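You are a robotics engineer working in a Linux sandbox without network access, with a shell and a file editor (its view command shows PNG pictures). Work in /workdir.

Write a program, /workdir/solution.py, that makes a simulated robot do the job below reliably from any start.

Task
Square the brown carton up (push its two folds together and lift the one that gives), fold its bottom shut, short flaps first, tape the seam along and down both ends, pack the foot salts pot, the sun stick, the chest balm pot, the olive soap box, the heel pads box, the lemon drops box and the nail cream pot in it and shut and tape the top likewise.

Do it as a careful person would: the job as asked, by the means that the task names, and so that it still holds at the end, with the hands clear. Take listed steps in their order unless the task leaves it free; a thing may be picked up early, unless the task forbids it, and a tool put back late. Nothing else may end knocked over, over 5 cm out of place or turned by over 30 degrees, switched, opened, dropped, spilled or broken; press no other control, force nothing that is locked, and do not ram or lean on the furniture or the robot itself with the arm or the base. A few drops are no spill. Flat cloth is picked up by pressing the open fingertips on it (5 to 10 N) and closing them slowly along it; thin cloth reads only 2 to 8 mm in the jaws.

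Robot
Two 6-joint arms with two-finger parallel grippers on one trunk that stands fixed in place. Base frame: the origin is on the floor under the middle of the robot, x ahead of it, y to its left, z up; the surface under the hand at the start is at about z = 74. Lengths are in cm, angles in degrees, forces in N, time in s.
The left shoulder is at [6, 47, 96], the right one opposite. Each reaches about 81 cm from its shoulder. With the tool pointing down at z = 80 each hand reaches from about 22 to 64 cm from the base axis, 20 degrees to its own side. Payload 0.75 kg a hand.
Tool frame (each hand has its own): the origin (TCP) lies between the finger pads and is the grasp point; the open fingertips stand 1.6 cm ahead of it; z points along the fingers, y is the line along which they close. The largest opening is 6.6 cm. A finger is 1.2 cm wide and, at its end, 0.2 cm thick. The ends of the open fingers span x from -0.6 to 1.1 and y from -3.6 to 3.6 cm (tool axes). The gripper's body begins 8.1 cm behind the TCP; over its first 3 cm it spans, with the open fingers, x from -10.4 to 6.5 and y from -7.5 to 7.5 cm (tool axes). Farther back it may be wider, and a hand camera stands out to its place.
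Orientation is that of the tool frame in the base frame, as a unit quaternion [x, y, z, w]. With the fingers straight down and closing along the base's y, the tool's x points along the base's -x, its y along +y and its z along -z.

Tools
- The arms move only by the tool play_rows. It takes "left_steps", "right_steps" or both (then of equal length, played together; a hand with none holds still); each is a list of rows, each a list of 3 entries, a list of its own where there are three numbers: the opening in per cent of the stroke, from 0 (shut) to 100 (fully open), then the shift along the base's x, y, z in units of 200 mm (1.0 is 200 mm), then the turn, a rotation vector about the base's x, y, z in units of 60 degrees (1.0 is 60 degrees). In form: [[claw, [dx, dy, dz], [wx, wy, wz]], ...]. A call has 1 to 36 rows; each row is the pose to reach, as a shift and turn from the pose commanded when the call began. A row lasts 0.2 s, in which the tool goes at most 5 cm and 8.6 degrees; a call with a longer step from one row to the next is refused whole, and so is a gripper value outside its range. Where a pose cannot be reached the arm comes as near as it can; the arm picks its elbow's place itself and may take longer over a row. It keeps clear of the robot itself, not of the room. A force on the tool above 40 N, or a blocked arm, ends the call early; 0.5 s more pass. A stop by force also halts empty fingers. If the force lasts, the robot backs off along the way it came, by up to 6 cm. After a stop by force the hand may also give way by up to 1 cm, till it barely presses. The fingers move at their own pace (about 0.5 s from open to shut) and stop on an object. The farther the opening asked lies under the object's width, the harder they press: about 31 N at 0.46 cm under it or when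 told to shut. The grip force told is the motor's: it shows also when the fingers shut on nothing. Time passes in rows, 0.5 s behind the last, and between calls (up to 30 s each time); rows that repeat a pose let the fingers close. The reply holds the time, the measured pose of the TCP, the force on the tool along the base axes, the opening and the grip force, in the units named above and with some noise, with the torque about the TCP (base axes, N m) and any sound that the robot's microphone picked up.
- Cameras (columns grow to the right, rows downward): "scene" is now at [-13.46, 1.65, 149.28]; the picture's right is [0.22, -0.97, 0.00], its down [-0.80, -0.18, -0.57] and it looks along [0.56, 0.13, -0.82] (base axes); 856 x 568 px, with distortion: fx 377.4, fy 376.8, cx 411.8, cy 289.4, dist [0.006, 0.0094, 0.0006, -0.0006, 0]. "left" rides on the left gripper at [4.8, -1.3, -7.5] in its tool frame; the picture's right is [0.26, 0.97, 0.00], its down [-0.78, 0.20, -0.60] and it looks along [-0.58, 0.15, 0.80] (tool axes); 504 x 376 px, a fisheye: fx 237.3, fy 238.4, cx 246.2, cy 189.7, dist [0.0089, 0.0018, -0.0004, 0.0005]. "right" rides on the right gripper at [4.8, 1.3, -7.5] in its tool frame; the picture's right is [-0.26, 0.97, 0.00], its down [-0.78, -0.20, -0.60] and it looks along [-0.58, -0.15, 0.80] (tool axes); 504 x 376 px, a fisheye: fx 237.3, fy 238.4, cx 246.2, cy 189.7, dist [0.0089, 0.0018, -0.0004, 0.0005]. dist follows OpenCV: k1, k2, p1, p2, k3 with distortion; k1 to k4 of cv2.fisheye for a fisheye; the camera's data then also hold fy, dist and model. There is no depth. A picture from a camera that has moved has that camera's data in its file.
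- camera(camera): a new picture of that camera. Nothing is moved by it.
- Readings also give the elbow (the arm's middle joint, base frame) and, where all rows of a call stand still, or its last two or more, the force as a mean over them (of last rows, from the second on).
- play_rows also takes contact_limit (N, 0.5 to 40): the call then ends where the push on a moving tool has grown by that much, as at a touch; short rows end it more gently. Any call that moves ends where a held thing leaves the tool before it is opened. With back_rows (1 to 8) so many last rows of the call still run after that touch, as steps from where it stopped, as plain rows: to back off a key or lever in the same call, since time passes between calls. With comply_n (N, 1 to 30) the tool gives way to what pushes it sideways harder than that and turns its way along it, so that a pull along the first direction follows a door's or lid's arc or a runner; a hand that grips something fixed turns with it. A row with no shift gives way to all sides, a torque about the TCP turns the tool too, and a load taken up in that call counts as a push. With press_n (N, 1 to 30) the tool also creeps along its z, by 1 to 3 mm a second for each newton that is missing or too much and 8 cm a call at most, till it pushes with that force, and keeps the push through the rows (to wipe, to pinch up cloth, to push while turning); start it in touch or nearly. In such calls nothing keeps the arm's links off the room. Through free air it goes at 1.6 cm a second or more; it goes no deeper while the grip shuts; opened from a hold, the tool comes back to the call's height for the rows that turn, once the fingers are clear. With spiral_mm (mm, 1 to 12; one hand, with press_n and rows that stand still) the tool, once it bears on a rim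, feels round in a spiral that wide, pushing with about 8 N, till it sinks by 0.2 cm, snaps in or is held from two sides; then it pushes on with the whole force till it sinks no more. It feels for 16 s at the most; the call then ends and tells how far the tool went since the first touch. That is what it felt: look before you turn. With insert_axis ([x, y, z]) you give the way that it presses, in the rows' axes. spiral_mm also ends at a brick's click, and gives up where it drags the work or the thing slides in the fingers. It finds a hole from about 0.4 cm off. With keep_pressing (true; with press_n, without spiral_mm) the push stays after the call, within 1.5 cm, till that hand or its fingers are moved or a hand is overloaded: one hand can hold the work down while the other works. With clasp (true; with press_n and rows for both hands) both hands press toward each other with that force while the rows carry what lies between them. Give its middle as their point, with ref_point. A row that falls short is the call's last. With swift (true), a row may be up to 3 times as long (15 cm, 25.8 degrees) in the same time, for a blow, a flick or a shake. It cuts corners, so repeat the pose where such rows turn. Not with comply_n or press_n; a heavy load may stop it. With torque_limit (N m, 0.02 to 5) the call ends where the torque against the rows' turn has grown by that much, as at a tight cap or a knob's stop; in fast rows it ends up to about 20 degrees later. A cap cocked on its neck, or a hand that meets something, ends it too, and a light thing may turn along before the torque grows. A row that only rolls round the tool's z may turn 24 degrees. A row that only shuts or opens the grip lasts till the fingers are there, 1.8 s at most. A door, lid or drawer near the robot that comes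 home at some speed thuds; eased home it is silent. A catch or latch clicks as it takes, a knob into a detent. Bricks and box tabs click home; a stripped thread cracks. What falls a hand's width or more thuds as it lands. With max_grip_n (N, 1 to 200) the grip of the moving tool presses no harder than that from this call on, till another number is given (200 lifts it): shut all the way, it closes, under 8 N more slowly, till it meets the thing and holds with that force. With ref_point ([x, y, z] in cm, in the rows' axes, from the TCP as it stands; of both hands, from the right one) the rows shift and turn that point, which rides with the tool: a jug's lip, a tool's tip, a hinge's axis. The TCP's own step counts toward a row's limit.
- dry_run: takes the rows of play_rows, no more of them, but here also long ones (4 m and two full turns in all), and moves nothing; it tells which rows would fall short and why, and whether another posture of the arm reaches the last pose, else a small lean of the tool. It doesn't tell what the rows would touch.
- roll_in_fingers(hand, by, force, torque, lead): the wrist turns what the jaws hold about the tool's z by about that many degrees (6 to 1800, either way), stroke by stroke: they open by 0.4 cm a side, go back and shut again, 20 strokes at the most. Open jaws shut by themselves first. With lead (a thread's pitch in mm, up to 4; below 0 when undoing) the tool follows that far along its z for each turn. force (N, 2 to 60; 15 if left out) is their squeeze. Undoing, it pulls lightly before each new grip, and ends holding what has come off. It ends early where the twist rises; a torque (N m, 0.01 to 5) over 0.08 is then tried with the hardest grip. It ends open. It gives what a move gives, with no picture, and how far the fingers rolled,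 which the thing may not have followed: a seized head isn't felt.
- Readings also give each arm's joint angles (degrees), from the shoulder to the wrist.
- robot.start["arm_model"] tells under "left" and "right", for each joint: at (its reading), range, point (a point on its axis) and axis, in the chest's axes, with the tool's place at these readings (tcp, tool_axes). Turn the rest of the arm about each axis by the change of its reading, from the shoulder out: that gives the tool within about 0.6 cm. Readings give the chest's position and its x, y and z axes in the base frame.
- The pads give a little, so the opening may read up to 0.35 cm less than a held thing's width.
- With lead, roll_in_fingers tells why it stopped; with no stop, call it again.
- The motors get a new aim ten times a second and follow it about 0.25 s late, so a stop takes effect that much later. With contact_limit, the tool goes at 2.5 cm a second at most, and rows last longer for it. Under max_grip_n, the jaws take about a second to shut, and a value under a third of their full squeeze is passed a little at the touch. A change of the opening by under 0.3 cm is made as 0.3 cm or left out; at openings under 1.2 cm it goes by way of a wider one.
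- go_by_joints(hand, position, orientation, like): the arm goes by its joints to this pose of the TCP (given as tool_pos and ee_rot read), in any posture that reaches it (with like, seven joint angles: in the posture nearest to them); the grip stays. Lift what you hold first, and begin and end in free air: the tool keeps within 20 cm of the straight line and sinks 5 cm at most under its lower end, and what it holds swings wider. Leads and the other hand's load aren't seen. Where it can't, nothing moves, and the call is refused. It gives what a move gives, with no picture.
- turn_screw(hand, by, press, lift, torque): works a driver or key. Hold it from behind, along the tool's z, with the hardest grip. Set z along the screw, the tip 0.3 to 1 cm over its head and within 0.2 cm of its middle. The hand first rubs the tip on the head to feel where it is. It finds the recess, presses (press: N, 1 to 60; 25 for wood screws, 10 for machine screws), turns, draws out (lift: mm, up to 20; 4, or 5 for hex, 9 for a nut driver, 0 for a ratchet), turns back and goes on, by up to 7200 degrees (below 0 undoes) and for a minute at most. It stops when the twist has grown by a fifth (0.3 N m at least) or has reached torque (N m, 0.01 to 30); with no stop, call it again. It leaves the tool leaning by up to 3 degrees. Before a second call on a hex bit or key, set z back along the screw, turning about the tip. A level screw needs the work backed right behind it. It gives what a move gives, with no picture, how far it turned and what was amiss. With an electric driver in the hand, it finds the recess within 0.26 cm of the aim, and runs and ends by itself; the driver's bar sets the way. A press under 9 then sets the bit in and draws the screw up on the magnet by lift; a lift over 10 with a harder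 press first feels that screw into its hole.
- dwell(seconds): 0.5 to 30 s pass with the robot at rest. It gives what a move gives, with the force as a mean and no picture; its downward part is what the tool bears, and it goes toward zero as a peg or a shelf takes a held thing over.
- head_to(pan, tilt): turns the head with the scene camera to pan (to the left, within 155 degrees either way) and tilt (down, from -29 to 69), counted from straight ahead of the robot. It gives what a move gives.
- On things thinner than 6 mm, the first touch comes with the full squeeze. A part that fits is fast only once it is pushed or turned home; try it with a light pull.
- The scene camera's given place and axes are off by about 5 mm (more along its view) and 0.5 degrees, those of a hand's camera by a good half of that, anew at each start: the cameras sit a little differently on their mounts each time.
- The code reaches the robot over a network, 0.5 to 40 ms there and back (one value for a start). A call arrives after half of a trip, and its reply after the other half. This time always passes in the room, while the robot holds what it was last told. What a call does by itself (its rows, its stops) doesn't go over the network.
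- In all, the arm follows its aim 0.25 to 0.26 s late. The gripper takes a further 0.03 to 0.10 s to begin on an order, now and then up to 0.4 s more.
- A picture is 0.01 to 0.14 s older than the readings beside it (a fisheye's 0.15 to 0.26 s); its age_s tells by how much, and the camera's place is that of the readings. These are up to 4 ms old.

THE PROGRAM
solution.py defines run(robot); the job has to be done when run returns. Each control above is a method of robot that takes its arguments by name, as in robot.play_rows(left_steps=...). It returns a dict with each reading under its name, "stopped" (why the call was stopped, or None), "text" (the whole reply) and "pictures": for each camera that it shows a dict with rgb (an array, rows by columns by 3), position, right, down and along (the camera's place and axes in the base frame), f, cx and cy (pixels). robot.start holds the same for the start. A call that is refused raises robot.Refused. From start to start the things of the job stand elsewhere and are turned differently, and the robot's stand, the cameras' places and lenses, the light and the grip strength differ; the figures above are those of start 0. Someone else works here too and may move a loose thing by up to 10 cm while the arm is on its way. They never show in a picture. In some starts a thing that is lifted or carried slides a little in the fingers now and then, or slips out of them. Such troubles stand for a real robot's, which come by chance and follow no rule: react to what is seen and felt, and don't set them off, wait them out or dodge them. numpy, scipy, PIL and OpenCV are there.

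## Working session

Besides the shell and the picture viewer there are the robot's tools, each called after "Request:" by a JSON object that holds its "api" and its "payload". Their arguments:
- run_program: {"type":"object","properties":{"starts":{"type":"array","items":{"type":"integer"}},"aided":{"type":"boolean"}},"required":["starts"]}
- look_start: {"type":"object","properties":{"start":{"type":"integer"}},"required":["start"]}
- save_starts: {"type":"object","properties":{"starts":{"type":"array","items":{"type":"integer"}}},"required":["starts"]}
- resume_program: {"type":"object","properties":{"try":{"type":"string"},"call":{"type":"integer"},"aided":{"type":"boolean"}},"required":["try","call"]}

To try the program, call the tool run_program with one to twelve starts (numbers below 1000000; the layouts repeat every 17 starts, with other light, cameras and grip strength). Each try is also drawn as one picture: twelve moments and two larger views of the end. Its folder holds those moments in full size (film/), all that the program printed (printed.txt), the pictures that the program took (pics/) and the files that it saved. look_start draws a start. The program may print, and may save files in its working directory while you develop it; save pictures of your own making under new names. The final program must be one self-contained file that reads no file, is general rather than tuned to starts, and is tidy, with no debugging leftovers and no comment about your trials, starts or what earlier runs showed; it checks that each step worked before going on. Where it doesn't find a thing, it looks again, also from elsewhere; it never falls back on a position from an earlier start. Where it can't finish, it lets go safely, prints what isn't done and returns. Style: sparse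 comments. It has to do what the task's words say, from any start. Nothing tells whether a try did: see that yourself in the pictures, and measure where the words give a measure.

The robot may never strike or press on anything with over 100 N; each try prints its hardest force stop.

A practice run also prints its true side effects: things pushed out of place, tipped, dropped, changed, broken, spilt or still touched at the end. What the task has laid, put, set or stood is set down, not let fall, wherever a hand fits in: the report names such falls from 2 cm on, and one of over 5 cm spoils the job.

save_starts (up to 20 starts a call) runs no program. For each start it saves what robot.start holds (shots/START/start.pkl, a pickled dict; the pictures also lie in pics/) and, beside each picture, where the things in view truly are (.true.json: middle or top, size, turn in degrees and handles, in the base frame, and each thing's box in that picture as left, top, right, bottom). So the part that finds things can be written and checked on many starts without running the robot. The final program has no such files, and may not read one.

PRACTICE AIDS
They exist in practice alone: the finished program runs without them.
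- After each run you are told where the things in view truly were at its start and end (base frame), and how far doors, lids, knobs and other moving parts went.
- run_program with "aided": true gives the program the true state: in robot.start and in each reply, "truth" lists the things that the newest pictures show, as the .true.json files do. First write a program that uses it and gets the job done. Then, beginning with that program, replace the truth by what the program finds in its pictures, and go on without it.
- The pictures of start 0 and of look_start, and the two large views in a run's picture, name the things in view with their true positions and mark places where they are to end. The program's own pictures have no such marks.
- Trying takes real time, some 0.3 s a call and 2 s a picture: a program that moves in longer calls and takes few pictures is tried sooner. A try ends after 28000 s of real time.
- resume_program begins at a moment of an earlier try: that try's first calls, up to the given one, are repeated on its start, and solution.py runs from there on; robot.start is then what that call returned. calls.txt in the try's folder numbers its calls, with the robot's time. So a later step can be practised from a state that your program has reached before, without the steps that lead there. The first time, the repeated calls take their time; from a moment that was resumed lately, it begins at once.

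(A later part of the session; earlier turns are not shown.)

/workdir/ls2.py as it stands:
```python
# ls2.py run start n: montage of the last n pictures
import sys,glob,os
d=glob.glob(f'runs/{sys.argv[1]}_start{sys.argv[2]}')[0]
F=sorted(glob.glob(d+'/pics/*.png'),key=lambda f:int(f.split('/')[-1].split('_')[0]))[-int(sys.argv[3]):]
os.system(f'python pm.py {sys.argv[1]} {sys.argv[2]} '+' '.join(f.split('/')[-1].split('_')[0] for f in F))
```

View /workdir/v/a.png

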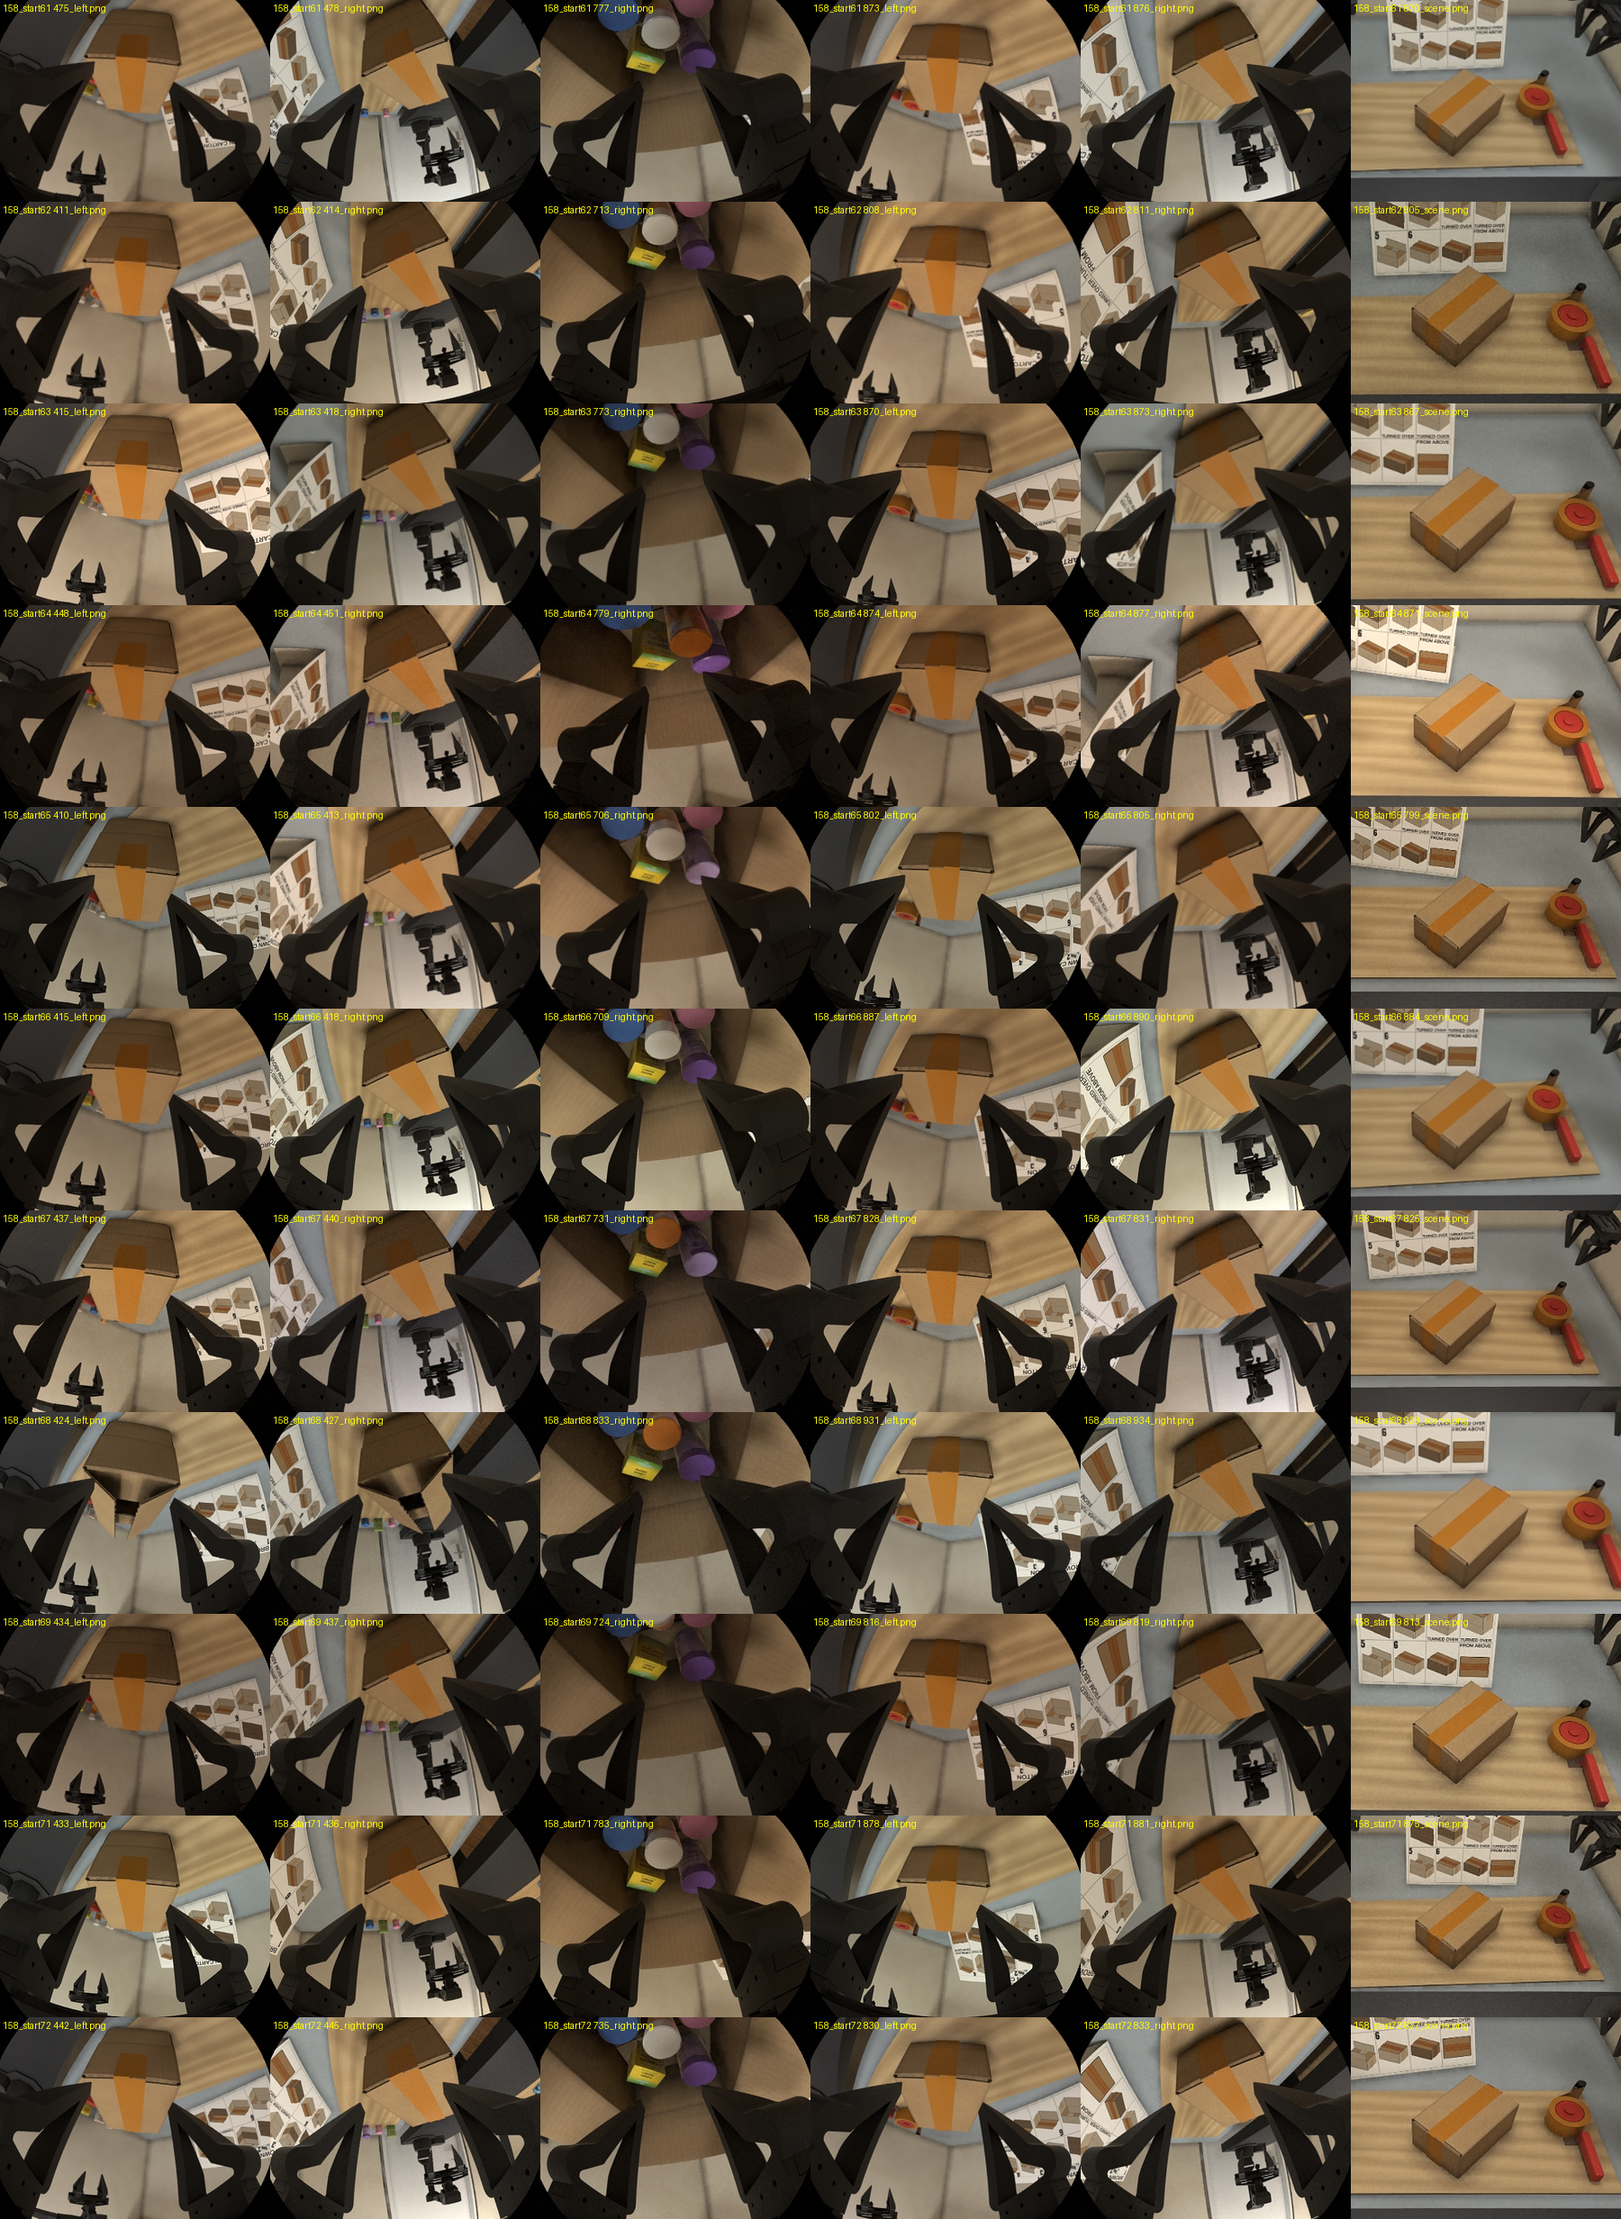

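View /workdir/runs/158_start70/film.png

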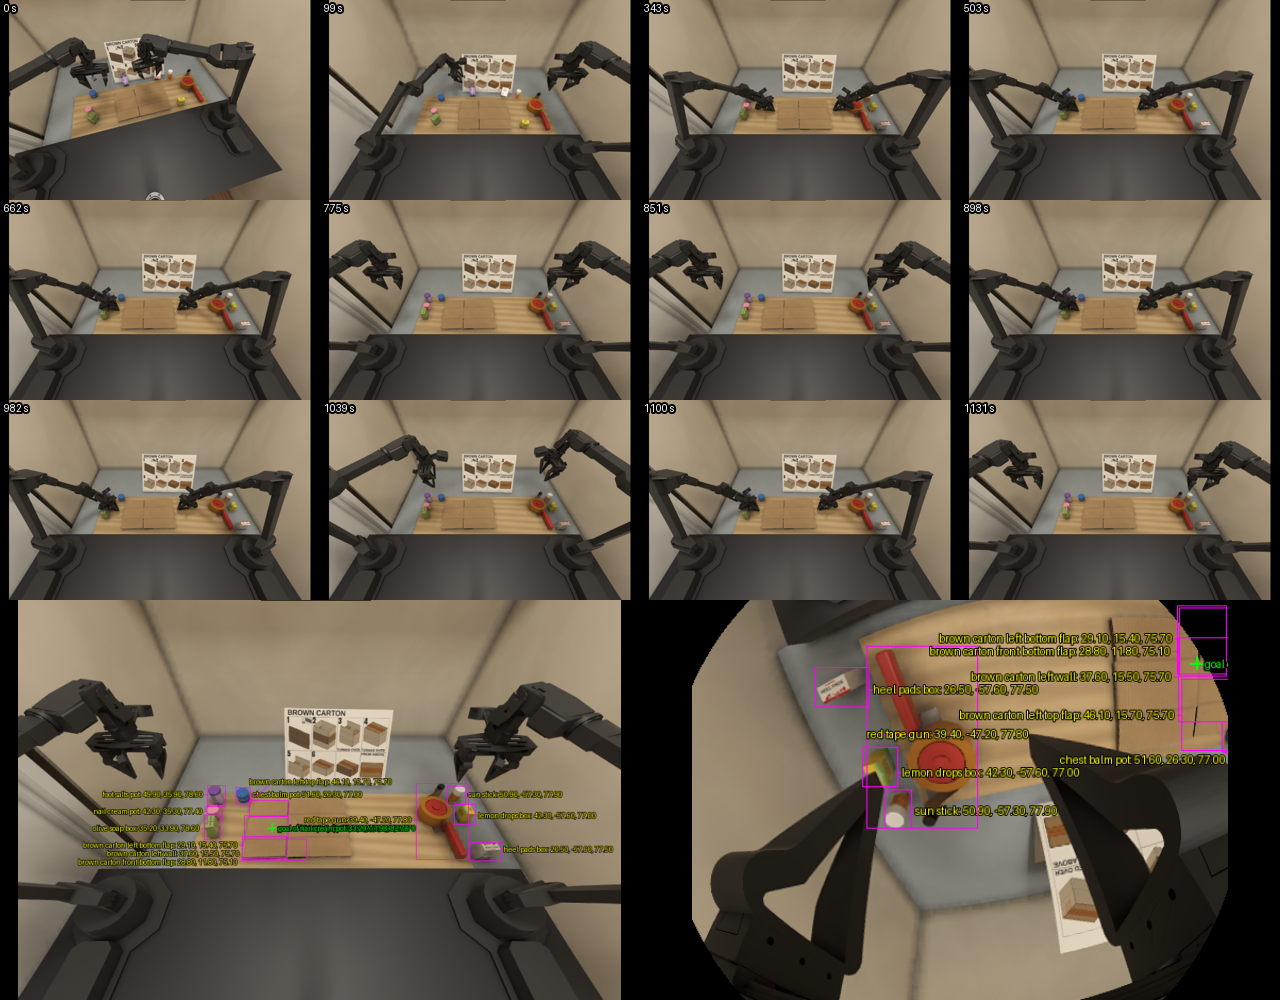

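```bash
cd /workdir; cmp solution.py old/solution_157.py && echo same; ls runs | tail -15; cat runs/158_start70/printed.txt | head -60; grep -n "def \|^class " src/i_fold.py; ls runs/158_start70/pics | wc -l
```

```text
same
156_start8
157_start59
157_start60
158_start61
158_start62
158_start63
158_start64
158_start65
158_start66
158_start67
158_start68
158_start69
158_start70
158_start71
158_start72
Once more: the carton does not open out.
Once more: the carton does not open out.
Once more: the carton does not open out.
Stopped, because the carton does not open out. Not done: squaring the carton up; standing it up; folding and taping its bottom; putting the tape gun by; turning the carton over; packing the goods; folding and taping the top; putting the tape gun back; drawing the hands back.
13:def flipped(way):
17:def pinch_way(pose, grip=4.5, back=8):
22:def on_flap(flap, bend, lean=0, along=0, radius=5.2, grip=0, tilt=None):
29:def overbend(rest, goal):
34:def twisting(flap, rest, goal, lean, tilt):
36:    def pinch(bend, tilt=None):
45:def straddling(k, inward, up, roll=0, grip=STROKE, press=0, pitch=32):
52:def latching_way(k, rest):
56:    def touch(bend, off=.6):
68:def poking(k, slant, out, radius, off):
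76:def bending_out(rest, goal):
83:def bending_in(rest, goal):
88:def over_flaps(x, y, z, press=0, inward=0):
94:def sweeping(rest, force, along):
96:    def touch(bend, off=.2, push=0):
104:class Folder(Porter):
105:    def note_carton(self, carton):
109:    def watch(self, *arms):
115:    def see_carton(self, *arms):
125:    def both(self, way, **how):
129:    def follow(self, ways, part, **how):
132:    def roomiest(self, arm, ways, enough=1.2, touched=('carton',), spare=lambda way: np.inf):
147:    def beside(self, flap, way):
152:    def approach(self, **ways):
163:    def open_out(self, fork, strength, rest=0):
167:        def tips(k, y, z, inward=0, up=0):
172:        def swing(angle, inward=0, up=0):
176:        def off(pose, k, out, up=0):
179:        def at_fold(k, inward=0, down=9):
200:    def see_tube(self):
202:        def tube(skew, slid):
213:    def square_up(self):
229:    def carry(self, arm, flap, holds, goal):
253:    def stand_up(self):
263:    def twist(self, flap, goal):
282:    def poke(self, bending, goals):
298:    def set_long_flaps(self, goal, least, most):
312:    def borne(self, *arms):
316:    def hold_down(self, *steps, speed=1.2):
319:    def press_shut(self):
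330:    def latching_ways(self):
337:    def crease_far_flap(self):
356:    def fold_flaps(self):
374:    def lift_off(self):
380:    def reopened(self):
386:    def make_ready_to_fold(self):
298
```

```bash
cd /workdir; cat pm.py; cat cd.py | head -40; cat cn.py | head -30; cat runs/158_start68/printed.txt | head -40
```

```text
# pm.py run start n1 n2 ...: montage of a run's own pictures (pics/)
from PIL import Image, ImageDraw
import sys,glob
d=glob.glob(f'runs/{sys.argv[1]}_start{sys.argv[2]}')[0]; ims=[]
for n in sys.argv[3:]:
    f=glob.glob(f'{d}/pics/{n.zfill(3)}_*.png')[0]; im=Image.open(f).convert('RGB')
    if 'scene' in f: im=im.crop((280,120,700,433))
    im=im.resize((504,376)); ImageDraw.Draw(im).text((4,4),f.split('/')[-1],fill='yellow'); ims.append(im)
c=min(3,len(ims)); M=Image.new('RGB',(504*c,376*((len(ims)+c-1)//c)))
for i,im in enumerate(ims): M.paste(im,(504*(i%c),376*(i//c)))
M.save('v/a.png')
# cd.py run start from to: call durations
import sys,glob,re
d=f'runs/{sys.argv[1]}_start{sys.argv[2]}'
P=sorted((int(re.search(r'/(\d+)_',f[len(d):])[1]),f.split('/')[-1][:-4]) for f in glob.glob(d+'/pics/*.png'))[3:]
C=[l.split() for l in open(d+'/calls.txt')]; cams=[c for c in C if c[3]=='camera']
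name={c[0]:p for c,p in zip(cams,P)}; a,b=map(int,sys.argv[3:5]); out=[]
for i in range(a-1,min(b,len(C))):
    c=C[i]; dt=float(c[1])-float(C[i-1][1])
    out.append(f"[{c[0]}={name[c[0]][1][:5]}]" if c[0] in name else ('J' if c[3][0]=='g' else '')+f'{dt:.1f}')
print(' '.join(out))
# cn.py run start picA picB: the calls between two pictures
import sys,glob,re
d=f'runs/{sys.argv[1]}_start{sys.argv[2]}'
P=sorted((int(re.search(r'/(\d+)_',f[len(d):])[1]),f.split('/')[-1][:-4]) for f in glob.glob(d+'/pics/*.png'))[3:]
C=[l.split() for l in open(d+'/calls.txt')]; cams=[c for c in C if c[3]=='camera']
assert len(cams)==len(P),(len(cams),len(P))
name={c[0]:p for c,p in zip(cams,P)}; n={p[0]:int(c[0]) for c,p in zip(cams,P)}
a,b=n[int(sys.argv[3])],n[int(sys.argv[4])]
print(' '.join(f"{c[0]}:{c[1]}:{name[c[0]][1] if c[0] in name else c[3][:4]}" for c in C[a-1:b]))
Once more: the tape gun slipped.
The carton is packed, shut and taped.
```

```bash
cd /workdir; sed -n 100,262p src/i_fold.py; ls runs/158_start70; python ls2.py 158 70 2>&1 | head -20
```

```text
    arc = [touch(rest, 3), touch(rest), *(touch(bend, push=force) for bend in np.linspace(rest + 6, 84, 7))]
    return [(arc[0][0] + 3, 2, 12), *arc, arc[-1], (2.3, along, 3.5), (2.5, along, 6.5), (-.5, 0, 6.6), (-2.3, 4, 6.4)]


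class Folder(Porter):
    def note_carton(self, carton):
        self.carton = carton
        self.body.things['carton'] = carton.block()

    def watch(self, *arms):
        """Draws these hands back to where they overlook the carton; returns their views and the head's."""
        for arm in arms:
            self.body.travel(arm, WATCH[arm.side])
        return [self.look()] + [self.look(arm) for arm in arms]

    def see_carton(self, *arms):
        """Finds the carton near where it should be; looks again, and farther round, if it doesn't show well."""
        for within in (1, 2):
            views = self.watch(*arms or (self.left, self.right))
            carton, score = self.carton.found(views, within)  #D self.score = score
            if score > CONVINCING[carton.stance] * len(views) and carton.skew < 76:
                self.note_carton(carton)
                return views
        raise Failed('the carton is not to be made out')

    def both(self, way, **how):
        """Moves both hands; the way is a function of the arm."""
        return self.body.go(**{arm.side: way(arm) for arm in (self.left, self.right)}, **how)

    def follow(self, ways, part, **how):
        return self.body.go(**{side: way[part] for side, way in ways.items()}, **how)

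    def roomiest(self, arm, ways, enough=1.2, touched=('carton',), spare=lambda way: np.inf):
        """The first of these ways that leaves the arm enough room, else the one that leaves most."""
        blocks, best, most = self.body.obstacles(*touched), None, 0
        for way in ways:
            room_left = min(enough, spare(way))
            if room_left > most:
                room_left = min(room_left, self.leeway(arm, way, blocks, most))
            if room_left > most:
                best, most = way, room_left
            if most == enough:
                break
        if best is None:
            raise Failed(f'the {arm.side} arm has no room at the {next(iter(touched))}')
        return best

    def beside(self, flap, way):
        """The room between a hand that works on this flap and the other flaps."""
        others = [self.carton.flap_block(other) for other in range(4) if other != flap]
        return min(gap(hand_balls(pose, pose.grip), others) for pose in filled(way))

    def approach(self, **ways):
        """Brings the hands to where their ways begin, from above if there is no plain route."""
        body = self.body
        for side, way in ways.items():
            try:
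                body.travel(body.arms[side], way[0], way[1:])
            except Failed:
                body.travel(body.arms[side], shifted(way[0], 9 * Z), way)
                body.move(body.arms[side], way[0])
        body.settle(*(body.arms[side] for side in ways))

    def open_out(self, fork, strength, rest=0):
        """Pushes the two folds together and swings the one that gives up and over, from the angle where it rests."""
        body, F = self.body, rz(self.flat[2])

        def tips(k, y, z, inward=0, up=0):
            grip = .25 if k > 0 else fork
            point = F @ (0, y + k * .4 * (grip + .4), z + .3 * (grip + .4)) + (*self.flat[:2], BOARD)
            return tip_at(point, F @ rx(-36 * k) @ DOWN, grip, (F @ (0, -k * inward * strength, up), TIP * Z))

        def swing(angle, inward=0, up=0):
            pose = tips(-1, FOLD_B - 15 * cos(angle), 15 * sin(angle), inward, up)
            return shifted(pose, 2.2 * pose.R[:, 2]) if rest else pose

        def off(pose, k, out, up=0):
            return shifted(pose, F @ (0, k * out, up))

        def at_fold(k, inward=0, down=9):
            return tips(1, FOLD_A, 0, inward, -down) if k > 0 else swing(rest, inward, 0 if rest else -down)

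        rise = [step for step in RISE if step[0] > rest]
        over = [swing(angle, 0, -down) for angle, down in ((95, 20), (105, 17), (115, 14), (124, 12), (131, 11))]
        back = [swing(angle, 0, -7) for angle in (120, 110, 100)] + [swing(96)._replace(grip=fork + 1.85)]
        self.approach(left=[off(at_fold(1, 0, 0), 1, 2, 4), at_fold(1)],
                      right=[off(at_fold(-1, 0, 0), -1, 5 if rest else 2, 4), *(swing(*step) for step in rise), *over])
        if not rest and math.dist(find_flat(self.look(), self.flat)[:2], self.flat[:2]) > 1:
            return
        risen = self.both(lambda arm: off(at_fold(arm.sign), arm.sign, 1.8), speed=1.2) and \
            self.both(lambda arm: [at_fold(arm.sign, push) for push in (3, rise[0][1])], speed=.4) and \
            body.go(left=[at_fold(1, push) for _, push, _ in rise], right=[swing(*step) for step in rise], speed=.7)
        if not (risen and body.go(left=tips(1, FOLD_A + 1, 0), right=over[0], speed=1)):
            self.both(lambda arm: [off(arm.pose, arm.sign, *step) for step in ((1.5, 0), (5, 1), (11, 6))], speed=1)
            return
        body.move(self.left, [tips(1, FOLD_A + 8, 4), tips(1, FOLD_A + 14, 22)])  #D self.dev('away')
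        body.move(self.right, over[1:], speed=.5, hold=2)  #D self.dev('over')
        body.move(self.right, back, speed=1, hold=2)  #D self.dev('back')
        body.move(self.right, [off(back[-1], -1, *step) for step in ((2.5, 1), (4, 3.5), (10, 8))], speed=1)

    def see_tube(self):
        """Sees how far the carton has opened out, if at all."""
        def tube(skew, slid):
            return Carton('lying', *self.flat[:2] + rz(self.flat[2])[:2, 1] * (6 + slid - WIDE * sin(skew)), self.flat[2], skew)

        self.note_carton(tube(4, 0))
        views, self.carton = self.watch(self.left, self.right), None
        for skew, slid in itertools.product((4, 35, 65), (0, 9, -9)):
            carton, score = tube(skew, slid).found(views)  #D print('tube', skew, slid, fm(carton.numbers), f'{score:.0f}', tcart(self.body.robot.T))
            if score > CONVINCING['lying'] * len(views) and carton.skew < 76:
                self.note_carton(carton)
                return

    def square_up(self):
        for fork, strength in ((1.15, 1), (1.15, .8), (1.4, .9), (.9, 1), (1.6, 1.1)):
            if self.carton is None:
                self.park(self.left, self.right)
                self.note_flat(find_flat(self.look(), self.flat))
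                self.open_out(fork, strength)
            elif self.carton.skew > 20:
                place, yaw, skew = self.carton.place, self.carton.yaw, self.carton.skew
                self.flat = vec(*place - rz(yaw)[:2, 1] * (7.5 - WIDE * sin(skew)), yaw)
                self.open_out(2.6, 1, 90 - skew)
            else:
                return
            self.see_tube()
        if self.carton is None or self.carton.skew > 20:
            raise Failed('the carton does not open out')

    def carry(self, arm, flap, holds, goal):
        """Takes the carton by a flap, in the best of these ways, and stands it at a goal."""
        start, ways = self.carton, []
        corners = (start.panels.reshape(-1, 3) - start.centre) @ start.R
        for hold, dip in holds:
            way = pinch_way(start.at(hold._replace(R=ry(dip) @ hold.R)))
            for t, clear in [(t, 2.5) for t in np.linspace(0, 1, 11)] + [(1, 1), (1, -.2)]:
                R = rz(start.yaw + (goal.yaw - start.yaw) * t) @ ry(-90 * (1 - t) * (start.stance == 'lying'))
                centre = vec(*start.place + (goal.place - start.place) * t, BOARD + clear - (corners @ R.T)[:, 2].min())
                way.append(Pose(centre + R @ (hold.p + HINGES[LEFT] * Z), R @ ry(dip * max(0, 1 - 3 * t)) @ hold.R, 0))
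            ways.append(way)
        way = self.roomiest(arm, ways, spare=lambda way: self.beside(flap, way[:2]))
        self.approach(**{arm.side: way})
        self.body.move(arm, way[1], speed=1.5, options=FIRM)
        self.body.grip(arm, 0)  #D self.dev('pinch')
        held = .1 < arm.opening < .9
        if held:
            self.body.move(arm, way[2:-1], speed=1.6, spin=6)  #D self.dev('carried')
            self.body.move(arm, way[-1], speed=.5, hold=1)
            self.note_carton(goal)
        self.body.grip(arm, 4)
        self.body.move(arm, pinch_way(arm.aim, 4, 9)[0], speed=2)
        return held

    def stand_up(self):
        skew = self.carton.skew
        holds = [on_flap(FAR, 0, lean, along + WIDE * sin(skew), 3.3) for lean, along in ((-30, 0), (-15, -2.5), (-45, 0), (-30, 2.5))]
        holds = [(hold, dip) for dip in (0, 8, 15, 22) for hold in holds + flipped(holds)]
        goal = Carton('bottom up', *WORK['bottom up'], skew)
        held = self.carton.stance != 'lying' or self.carry(self.left, FAR, holds, goal)
        self.see_carton()
        if not held:
            raise Failed('the hand missed the flap')

calls.txt
film
film.png
pics
printed.txt
solution.py
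Traceback (most recent call last):
  File "/workdir/ls2.py", line 4, in <module>
    F=sorted(glob.glob(d+'/pics/*.png'),key=lambda f:int(f.split('/')[-1].split('_')[0]))[-int(sys.argv[3]):]
                                                                                               ~~~~~~~~^^^
IndexError: list index out of range
```

```bash
cd /workdir; cat src/c_arm.py
```

```text
# ---------------------------------------------------------------- arms

LOW = vec(-175, -104, 14, -175, -105, -175)
HIGH = vec(175, 70, 178, 175, 126, 175)
FRICTION = vec(.13, .66, .38, .15, .18, .2)
STIFFNESS = np.radians(vec(80, 220, 220, 55, 125, 9))
STROKE = 6.59
SPEED, SPIN = 3.5, 7.5
STRAIGHT_WRIST = 9
PICTURE_AGE = .3


def forward(side, q):
    """Tool position, tool axes and the six joints' axes and places."""
    k = -SIDE[side]
    R0 = rz(k * q[0])
    R1 = R0 @ ry(q[1])
    R2 = R1 @ ry(q[2])
    R3 = R2 @ rz(k * q[3])
    R5 = R3 @ ry(q[4]) @ rz(k * q[5])
    shoulder = vec(6, -47 * k, 96)
    elbow = shoulder + R1 @ (5.955, 0, 30)
    wrist = elbow + 30 * R2[:, 2]
    axes = np.array([k * Z, R0[:, 1], R0[:, 1], k * R2[:, 2], R3[:, 1], k * R5[:, 2]])
    return wrist + 20 * R5[:, 2], R5, axes, np.array([shoulder, shoulder, elbow, wrist, wrist, wrist])


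def inverse(side, p, R):
    """The joint angles that reach a pose, with the wrist bent either way."""
    w = p - 20 * R[:, 2] - vec(6, 47 * SIDE[side], 96)
    upper, fore = 30.585, 30.0
    c = (w @ w - upper ** 2 - fore ** 2) / (2 * upper * fore)
    if c > 1:
        return []
    bend = math.degrees(math.acos(max(-1, c)))
    q0 = atan(w[1], w[0])
    q1 = atan(math.hypot(w[0], w[1]), w[2]) - atan(fore * sin(bend), upper + fore * cos(bend)) - 11.22
    q2 = bend + 11.22
    M = (rz(q0) @ ry(q1 + q2)).T @ R
    q3, q4, q5 = atan(M[1, 2], M[0, 2]), atan(math.hypot(M[0, 2], M[1, 2]), M[2, 2]), atan(M[2, 1], -M[2, 0])
    k = -SIDE[side]
    return [vec(k * q0, q1, q2, k * q3 + flip, sign * q4, k * q5 + flip) for sign, flip in ((1, 0), (-1, 180))]


def room(q):
    return min((q - LOW).min(), (HIGH - q).min())


def between(a, b, t):
    push = None
    if a.push is not None or b.push is not None:
        f0, f1 = (np.zeros(3) if e.push is None else e.push[0] for e in (a, b))
        push = f0 + (f1 - f0) * t, (b.push or a.push)[1]
    return Pose(a.p + (b.p - a.p) * t, turn(turn_of(b.R @ a.R.T) * t) @ a.R, b.grip, push)


def pushing(pose):
    return 0 if pose.push is None else np.linalg.norm(pose.push[0])


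def steps_between(a, b, speed=SPEED, spin=SPIN):
    return max(1, math.ceil(max(np.linalg.norm(b.p - a.p) / speed, np.linalg.norm(turn_of(b.R @ a.R.T)) / spin) - 1e-6))


def filled(way):
    return [between(a, b, t) for a, b in zip(way, way[1:]) for t in np.linspace(0, 1, steps_between(a, b) + 1)[1:]]


class Arm:
    """One arm. Poses are true ones; commands lead them by the sag, friction and push that the soft joints need."""

    def __init__(self, side, reading):
        self.side, self.sign = side, SIDE[side]
        self.offset, self.mount, self.bias = np.zeros((3, 6))
        self.empty()
        self.read(reading)
        self.grip = self.opening
        self.restart()

    def empty(self):
        self.load, self.span, self.holds = None, 0, np.zeros((0, 4))

    def read(self, reading):
        self.joints = np.delete(vec(*reading[self.side + '_joint angles']), 2)
        self.opening = reading[self.side + '_opening']

    def restart(self):
        self.sent = Pose(*forward(self.side, self.joints - self.sag(self.joints))[:2])
        self.q, self.aim, self.slip, self.adrift = self.joints, self.pose, np.zeros(6), True

    def pose_at(self, q):
        return Pose(*forward(self.side, q + self.offset)[:2])

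    @property
    def pose(self):
        return self.pose_at(self.joints)

    @property
    def tip(self):
        return self.pose.p + TIP * self.pose.R[:, 2]

    def postures(self, pose, least=0):
        return [q for q in (wrap(q - self.offset) for q in inverse(self.side, pose.p, pose.R)) if room(q) > least]

    def posture(self, pose, near, least=0):
        return min(self.postures(pose, least), key=lambda q: np.abs(q - near).max(), default=None)

    def follow(self, q, way):
        """The postures along poses that come after q, and how far they stay from the joints' ends and from a flip."""
        postures, least = [q], room(q)
        for pose in filled([self.pose_at(q), *way]):
            following = self.posture(pose, q, -180)
            if following is None or following[4] * q[4] < 0:
                return postures, -99
            least, q = min(least, room(following), 45 - np.abs(following - q).max()), following
            postures.append(q)
        return postures, least

    def balls(self, q, grip=None):
        p, R, _, places = forward(self.side, q + self.offset)
        forearm = np.column_stack([places[2] + np.outer(np.arange(7) / 7, places[3] - places[2]), [5.3] + [3.8] * 6])
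        pose = Pose(p, R)
        return np.vstack([hand_balls(pose, max(self.span, self.grip if grip is None else grip)), forearm, carried(self.holds, pose)])

    def eye(self, view, joints, errors=None):
        """Where the hand's camera truly was for a view."""
        offset, mount = (self.offset, self.mount) if errors is None else (errors[:6], errors[6:])
        (p0, R0), (p, R) = forward(self.side, joints)[:2], forward(self.side, joints + offset)[:2]
        return p + R @ (R0.T @ (view.p - p0) + mount[:3]), R @ turn(mount[3:]) @ R0.T @ view.R

    def give(self, q, force, point):
        """How far the joints yield to a force on a point of the tool."""
        p, R, axes, places = forward(self.side, q + self.offset)
        return np.cross(axes, p + R @ point - places) @ force / 100 / STIFFNESS

    def sag(self, q):
        sag = self.bias + vec(0, .026 * (q[1] - 8), .25, 0, 0, 0)
        return sag if self.load is None else sag + self.give(q, -self.load[0] * Z, self.load[1])

    def command(self, pose):
        q = self.posture(pose, self.q, -3)
        self.slip = np.clip(self.slip + (q - self.q) / .25, -1, 1)
        self.q, self.aim = q, pose
        if pose.grip is not None:
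            self.grip = pose.grip
        lead = FRICTION * self.slip - self.sag(q)
        if pose.push is not None:
            lead += self.give(q, *pose.push)
        return Pose(*forward(self.side, q + lead)[:2], self.grip)

    def learn(self):
        """In free air: takes the error that is left into the bias, and returns it in cm."""
        error = self.joints - self.q
        if np.abs(error).max() < 6:
            self.bias = self.bias + error
            self.slip = np.where(np.abs(error) > .15, -np.sign(error), self.slip)
        return np.linalg.norm(self.pose.p - self.aim.p)


class Body:
    def __init__(self, robot):
        self.robot = robot
        self.arms = {side: Arm(side, robot.start) for side in SIDE}
        self.left, self.right = self.arms['left'], self.arms['right']
        self.head = np.zeros(6)
        self.furniture = furniture(0)
        self.things, self.wood = {}, {}
        self.sounds = []

    def other(self, arm):
        return self.right if arm is self.left else self.left

    def obstacles(self, *but):
        return self.furniture + [block for name, block in self.things.items() if name not in but]

    def take(self, reply):
        for arm in self.arms.values():
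            arm.read(reply)
            if reply['stopped']:
                arm.restart()
        self.sounds += str(reply.get('heard') or '').replace(',', ' ').split()
        return not reply['stopped']

    def go(self, speed=SPEED, spin=SPIN, hold=0, options=None, **ways):
        """Moves straight through poses, given for left, right or both. Ways of equal length keep step."""
        ways = {s: [self.arms[s].aim] + ([w] if isinstance(w, Pose) else list(w)) for s, w in ways.items()}
        counts = {s: [max(steps_between(a, b, speed, spin), math.ceil((pushing(b) - pushing(a)) / 3))
                      for a, b in zip(w, w[1:])] for s, w in ways.items()}
        if len({len(w) for w in ways.values()}) == 1:
            counts = dict.fromkeys(ways, np.max(list(counts.values()), 0))
        poses = {s: [between(a, b, (i + 1) / n) if i + 1 < n else b for a, b, n in zip(w, w[1:], counts[s]) for i in range(n)]
                 for s, w in ways.items()}
        for s, way in poses.items():
            for pose in way:
                if not self.arms[s].postures(pose, -3):
                    raise Failed(f'the {s} arm does not reach {pose.p.round()}')
        last = {s: self.arms[s].sent for s in ways}
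        rows = []
        for i in range(max(map(len, poses.values())) + hold):
            now = {s: self.arms[s].command(w[min(i, len(w) - 1)]) for s, w in poses.items()}
            n = max(steps_between(last[s], now[s], 4.9, 8.4) for s in now)
            rows += [{s: between(last[s], now[s], (j + 1) / n) for s in now} for j in range(n)]
            last = now
        return all(self.play(rows[i:i + 36], options or {}) for i in range(0, len(rows), 36))

    def move(self, arm, way, **how):
        return self.go(**{arm.side: way}, **how)

    def grip(self, arm, opening, options=None):
        """Moves the fingers only, and waits till they are there."""
        arm.grip, arm.aim = opening, arm.aim._replace(grip=opening)
        self.play([{arm.side: arm.sent._replace(grip=opening)}] * 2, options or {})

    def play(self, rows, options):
        steps = {}
        for side in rows[0]:
            sent = self.arms[side].sent
            steps[side + '_steps'] = [[float(np.clip(100 * r[side].grip / STROKE, 0, 100)),
                                       ((r[side].p - sent.p) / 20).tolist(),
                                       (turn_of(r[side].R @ sent.R.T) / 60).tolist()] for r in rows]
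        try:
            reply = self.robot.play_rows(**steps, **options)
        except self.robot.Refused as refusal:
            for side in rows[0]:
                self.arms[side].restart()
            raise Failed(f'a move was refused ({refusal})') from refusal
        if not self.take(reply):
            return False
        short = [int(row) for key in reply if 'out of reach' in key for row in re.findall(r'\d+', str(reply[key]))[:1]]
        for side, row in rows[min(short, default=len(rows)) - 1].items():
            if short:
                self.arms[side].restart()
            self.arms[side].sent = row
        return not short

    def settle(self, *arms, within=.2):
        for _ in range(2):
            off = [arm for arm in arms if arm.learn() > within]
            if not off:
                break
            self.go(**{arm.side: arm.aim for arm in off})

    def hop(self, arm, q):
        """A short move by the joints: it crosses the straight wrist, and makes the commanded pose known again."""
        p, R = forward(arm.side, q)[:2]
        try:
            done = self.take(self.robot.go_by_joints(hand=arm.side, position=p.tolist(), like=np.insert(q, 2, 0).tolist(),
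                                                     orientation=Rotation.from_matrix(R).as_quat().tolist()))
        except self.robot.Refused:
            return False
        if done:
            arm.sent, arm.q, arm.aim, arm.bias, arm.adrift = Pose(p, R), q, arm.pose_at(q), np.zeros(6), False
        return done

    def fit_postures(self, arm, pose, ahead):
        """The postures at a pose that suit the poses ahead, the best first."""
        walls, options = self.furniture[-4:], []
        for q in arm.postures(pose):
            postures, least = arm.follow(q, ahead)
            if least > 0 and min(gap(arm.balls(posture), walls) for posture in postures[::2]) > .5:
                options.append((np.abs(q - arm.q).max() / 40 + 2 * (q[4] * arm.q[4] < 0) - min(least, 15), q))
        return [q for _, q in sorted(options, key=lambda option: option[0])]

    def stops_to(self, arm, goal, grip, wary):
        blocks, other = self.obstacles(), self.other(arm).balls(self.other(arm).q)

        def clearance(q):
            balls = arm.balls(q, grip)
            return min(gap(balls, blocks), gap_between(balls, other) - 1)

        ends = [(q, clearance(q) - .3) for q in (arm.q, goal)]

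        def free(q):
            most, pace = (10, 3) if wary and abs(q[4]) < STRAIGHT_WRIST else (3, 15 if wary else 40)
            need = min(most, *(least + np.abs(q - end).max() / pace for end, least in ends))
            return room(q) > min(2, room(arm.q), room(goal)) - .1 and clearance(q) > need

        def rising(q):
            raised = [arm.posture(shifted(arm.pose_at(q), up * Z), q) for up in (8, 16)]
            return [via for via in raised if via is not None] + [vec(q0, -20, 80, *q[3:]) for q0 in (q[0], 15)]

        return route(free, arm.q, goal, rising(arm.q) + rising(goal)[::-1])

    def travel(self, arm, pose, ahead=()):
        """Goes to a pose round everything that is known."""
        grip = arm.grip if pose.grip is None else pose.grip
        for wary, goal in itertools.product((True, False), self.fit_postures(arm, pose, ahead)):
            if np.abs(goal - arm.q).max() < .5 and grip == arm.grip:
                return
            stops = self.stops_to(arm, goal, grip, wary)
            if stops:
                break
        else:
            raise Failed(f'the {arm.side} arm finds no way to {pose.p.round()}')
        way = [a + (b - a) * t for a, b in zip([arm.q] + stops, stops)
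               for t in np.linspace(0, 1, math.ceil(np.abs(b - a).max() / 1.5) + 1)[1:]] or [goal]
        if np.abs(goal - arm.q).max() > 30:
            arm.bias = np.zeros(6)
        if not self.along(arm, way, grip):
            raise Failed(f'the {arm.side} arm was stopped on its way')
        if arm.adrift:
            self.hop(arm, goal)
        self.move(arm, pose)

    def along(self, arm, way, grip):
        poses, last = [], arm.q
        for q, following in zip(way, way[1:] + [None]):
            if following is not None and abs(q[4]) < STRAIGHT_WRIST:
                continue
            pose = arm.pose_at(q)._replace(grip=grip)
            if q[4] * last[4] < 0 or np.abs(q - last).max() > 14:
                if (poses and not self.move(arm, poses)) or not self.hop(arm, q):
                    return False
                poses, last = [], q
            elif following is None or abs(following[4]) < STRAIGHT_WRIST or np.abs(following - last).max() > 12 or \
                    steps_between(arm.pose_at(last), arm.pose_at(following), 4.4, 8) > 1:
                poses, last = poses + [pose], q
        return not poses or self.move(arm, poses, speed=4.5, spin=8.1)

    def look(self, arm=None):
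        camera = arm.side if arm else 'scene'
        time.sleep(PICTURE_AGE)
        view = View(self.robot.camera(camera=camera)['pictures'][camera], self.wood.get(camera))
        view.p, view.R = arm.eye(view, arm.joints) if arm else view.nudged(self.head)
        return view
```

```bash
cd /workdir; ls runs/158_start70/pics | grep png | head -60 | tr '\n' ' '; echo; head -5 runs/158_start70/calls.txt; python cd.py 158 70 1 130; echo; python cd.py 158 71 1 130
```

```text
000_left.png 000_right.png 000_scene.png 009_scene.png 012_left.png 016_left.png 019_left.png 023_left.png 026_left.png 030_left.png 034_left.png 040_right.png 044_right.png 047_right.png 051_right.png 054_right.png 058_right.png 062_right.png 071_scene.png 072_scene.png 076_left.png 082_left.png 090_left.png 101_left.png 115_right.png 119_right.png 123_right.png 131_right.png 143_left.png 146_left.png 151_left.png 159_left.png 168_left.png 173_left.png 179_left.png 189_right.png 195_right.png 202_right.png 210_scene.png 213_left.png 216_left.png 219_left.png 222_left.png 228_right.png 231_right.png 237_right.png 244_right.png 253_right.png 261_scene.png 262_scene.png 269_scene.png 279_scene.png 280_left.png 281_right.png 286_scene.png 293_scene.png 302_scene.png 303_left.png 304_right.png 309_scene.png 
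1 1.2 s head_to
2 3.4 s play_rows
3 4.1 s go_by_joints
4 4.8 s play_rows
5 6.9 s play_rows
-1130.2 2.2 J0.7 0.7 2.1 J0.8 0.7 [8=009_s] 2.5 0.8 [11=012_l] 2.7 0.7 [14=016_l] 2.3 0.7 [17=019_l] 5.7 0.7 [20=023_l] 2.6 0.7 [23=026_l] 4.6 0.7 [26=030_l] 3.8 0.7 [29=034_l] 4.4 0.8 2.1 0.7 [34=040_r] 2.8 0.7 [37=044_r] 2.4 0.7 [40=047_r] 5.6 0.7 [43=051_r] 2.6 0.7 [46=054_r] 4.5 0.8 [49=058_r] 3.7 0.7 [52=062_r] 4.3 0.8 7.9 0.7 0.7 0.7 [59=071_s] [60=072_s] 5.3 0.7 [63=076_l] 3.6 J1.1 1.4 0.7 [68=082_l] 5.3 J1.2 1.1 0.7 0.7 0.8 [75=090_l] 2.4 0.7 2.0 1.1 2.3 J1.1 2.9 0.7 [84=101_l] 1.9 0.7 1.5 1.1 1.5 2.7 J1.1 2.1 0.8 3.1 0.7 [96=115_r] 2.4 0.7 [99=119_r] 4.4 0.7 0.7 [103=123_r] 2.4 0.8 2.3 1.1 3.2 0.7 [110=131_r] 1.8 0.7 1.5 1.2 1.5 2.5 0.7 3.0 0.7 [120=143_l] 1.7 0.7 [123=146_l] 2.3 0.7 0.8 0.7 [128=151_l] 2.4 0.7

-1373.6 2.4 J0.7 0.8 2.1 J0.8 0.7 [8=009_s] 2.6 0.8 [11=012_l] 2.8 0.7 [14=016_l] 2.4 0.7 [17=019_l] 5.7 0.8 [20=023_l] 2.6 0.7 [23=026_l] 4.6 0.7 [26=030_l] 3.8 0.8 [29=034_l] 4.4 0.8 2.1 0.8 [34=040_r] 2.8 0.7 [37=044_r] 2.4 0.7 [40=047_r] 5.6 0.7 [43=051_r] 2.6 0.7 [46=054_r] 4.6 0.7 [49=058_r] 4.0 0.8 [52=062_r] 4.4 0.7 8.9 0.7 0.8 0.7 [59=071_s] [60=072_s] 5.3 0.7 [63=076_l] 2.4 0.7 0.7 0.8 [68=082_l] 2.4 0.7 2.2 1.1 2.4 0.7 [75=090_l] 1.9 0.9 1.5 1.2 1.7 2.2 0.7 3.4 0.7 [85=102_r] 1.9 0.7 [88=106_r] 2.5 0.8 0.7 0.7 [93=111_r] 2.4 0.7 2.5 1.2 4.0 0.8 [100=120_r] 1.8 0.8 0.7 1.5 1.2 1.5 3.0 0.7 [109=130_r] 2.7 0.8 0.7 [113=134_r] 2.5 0.7 0.7 2.6 1.1 4.1 0.7 [121=144_r] 1.9 0.7 1.6 1.9 1.6 2.3 0.8 3.1 0.8
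```

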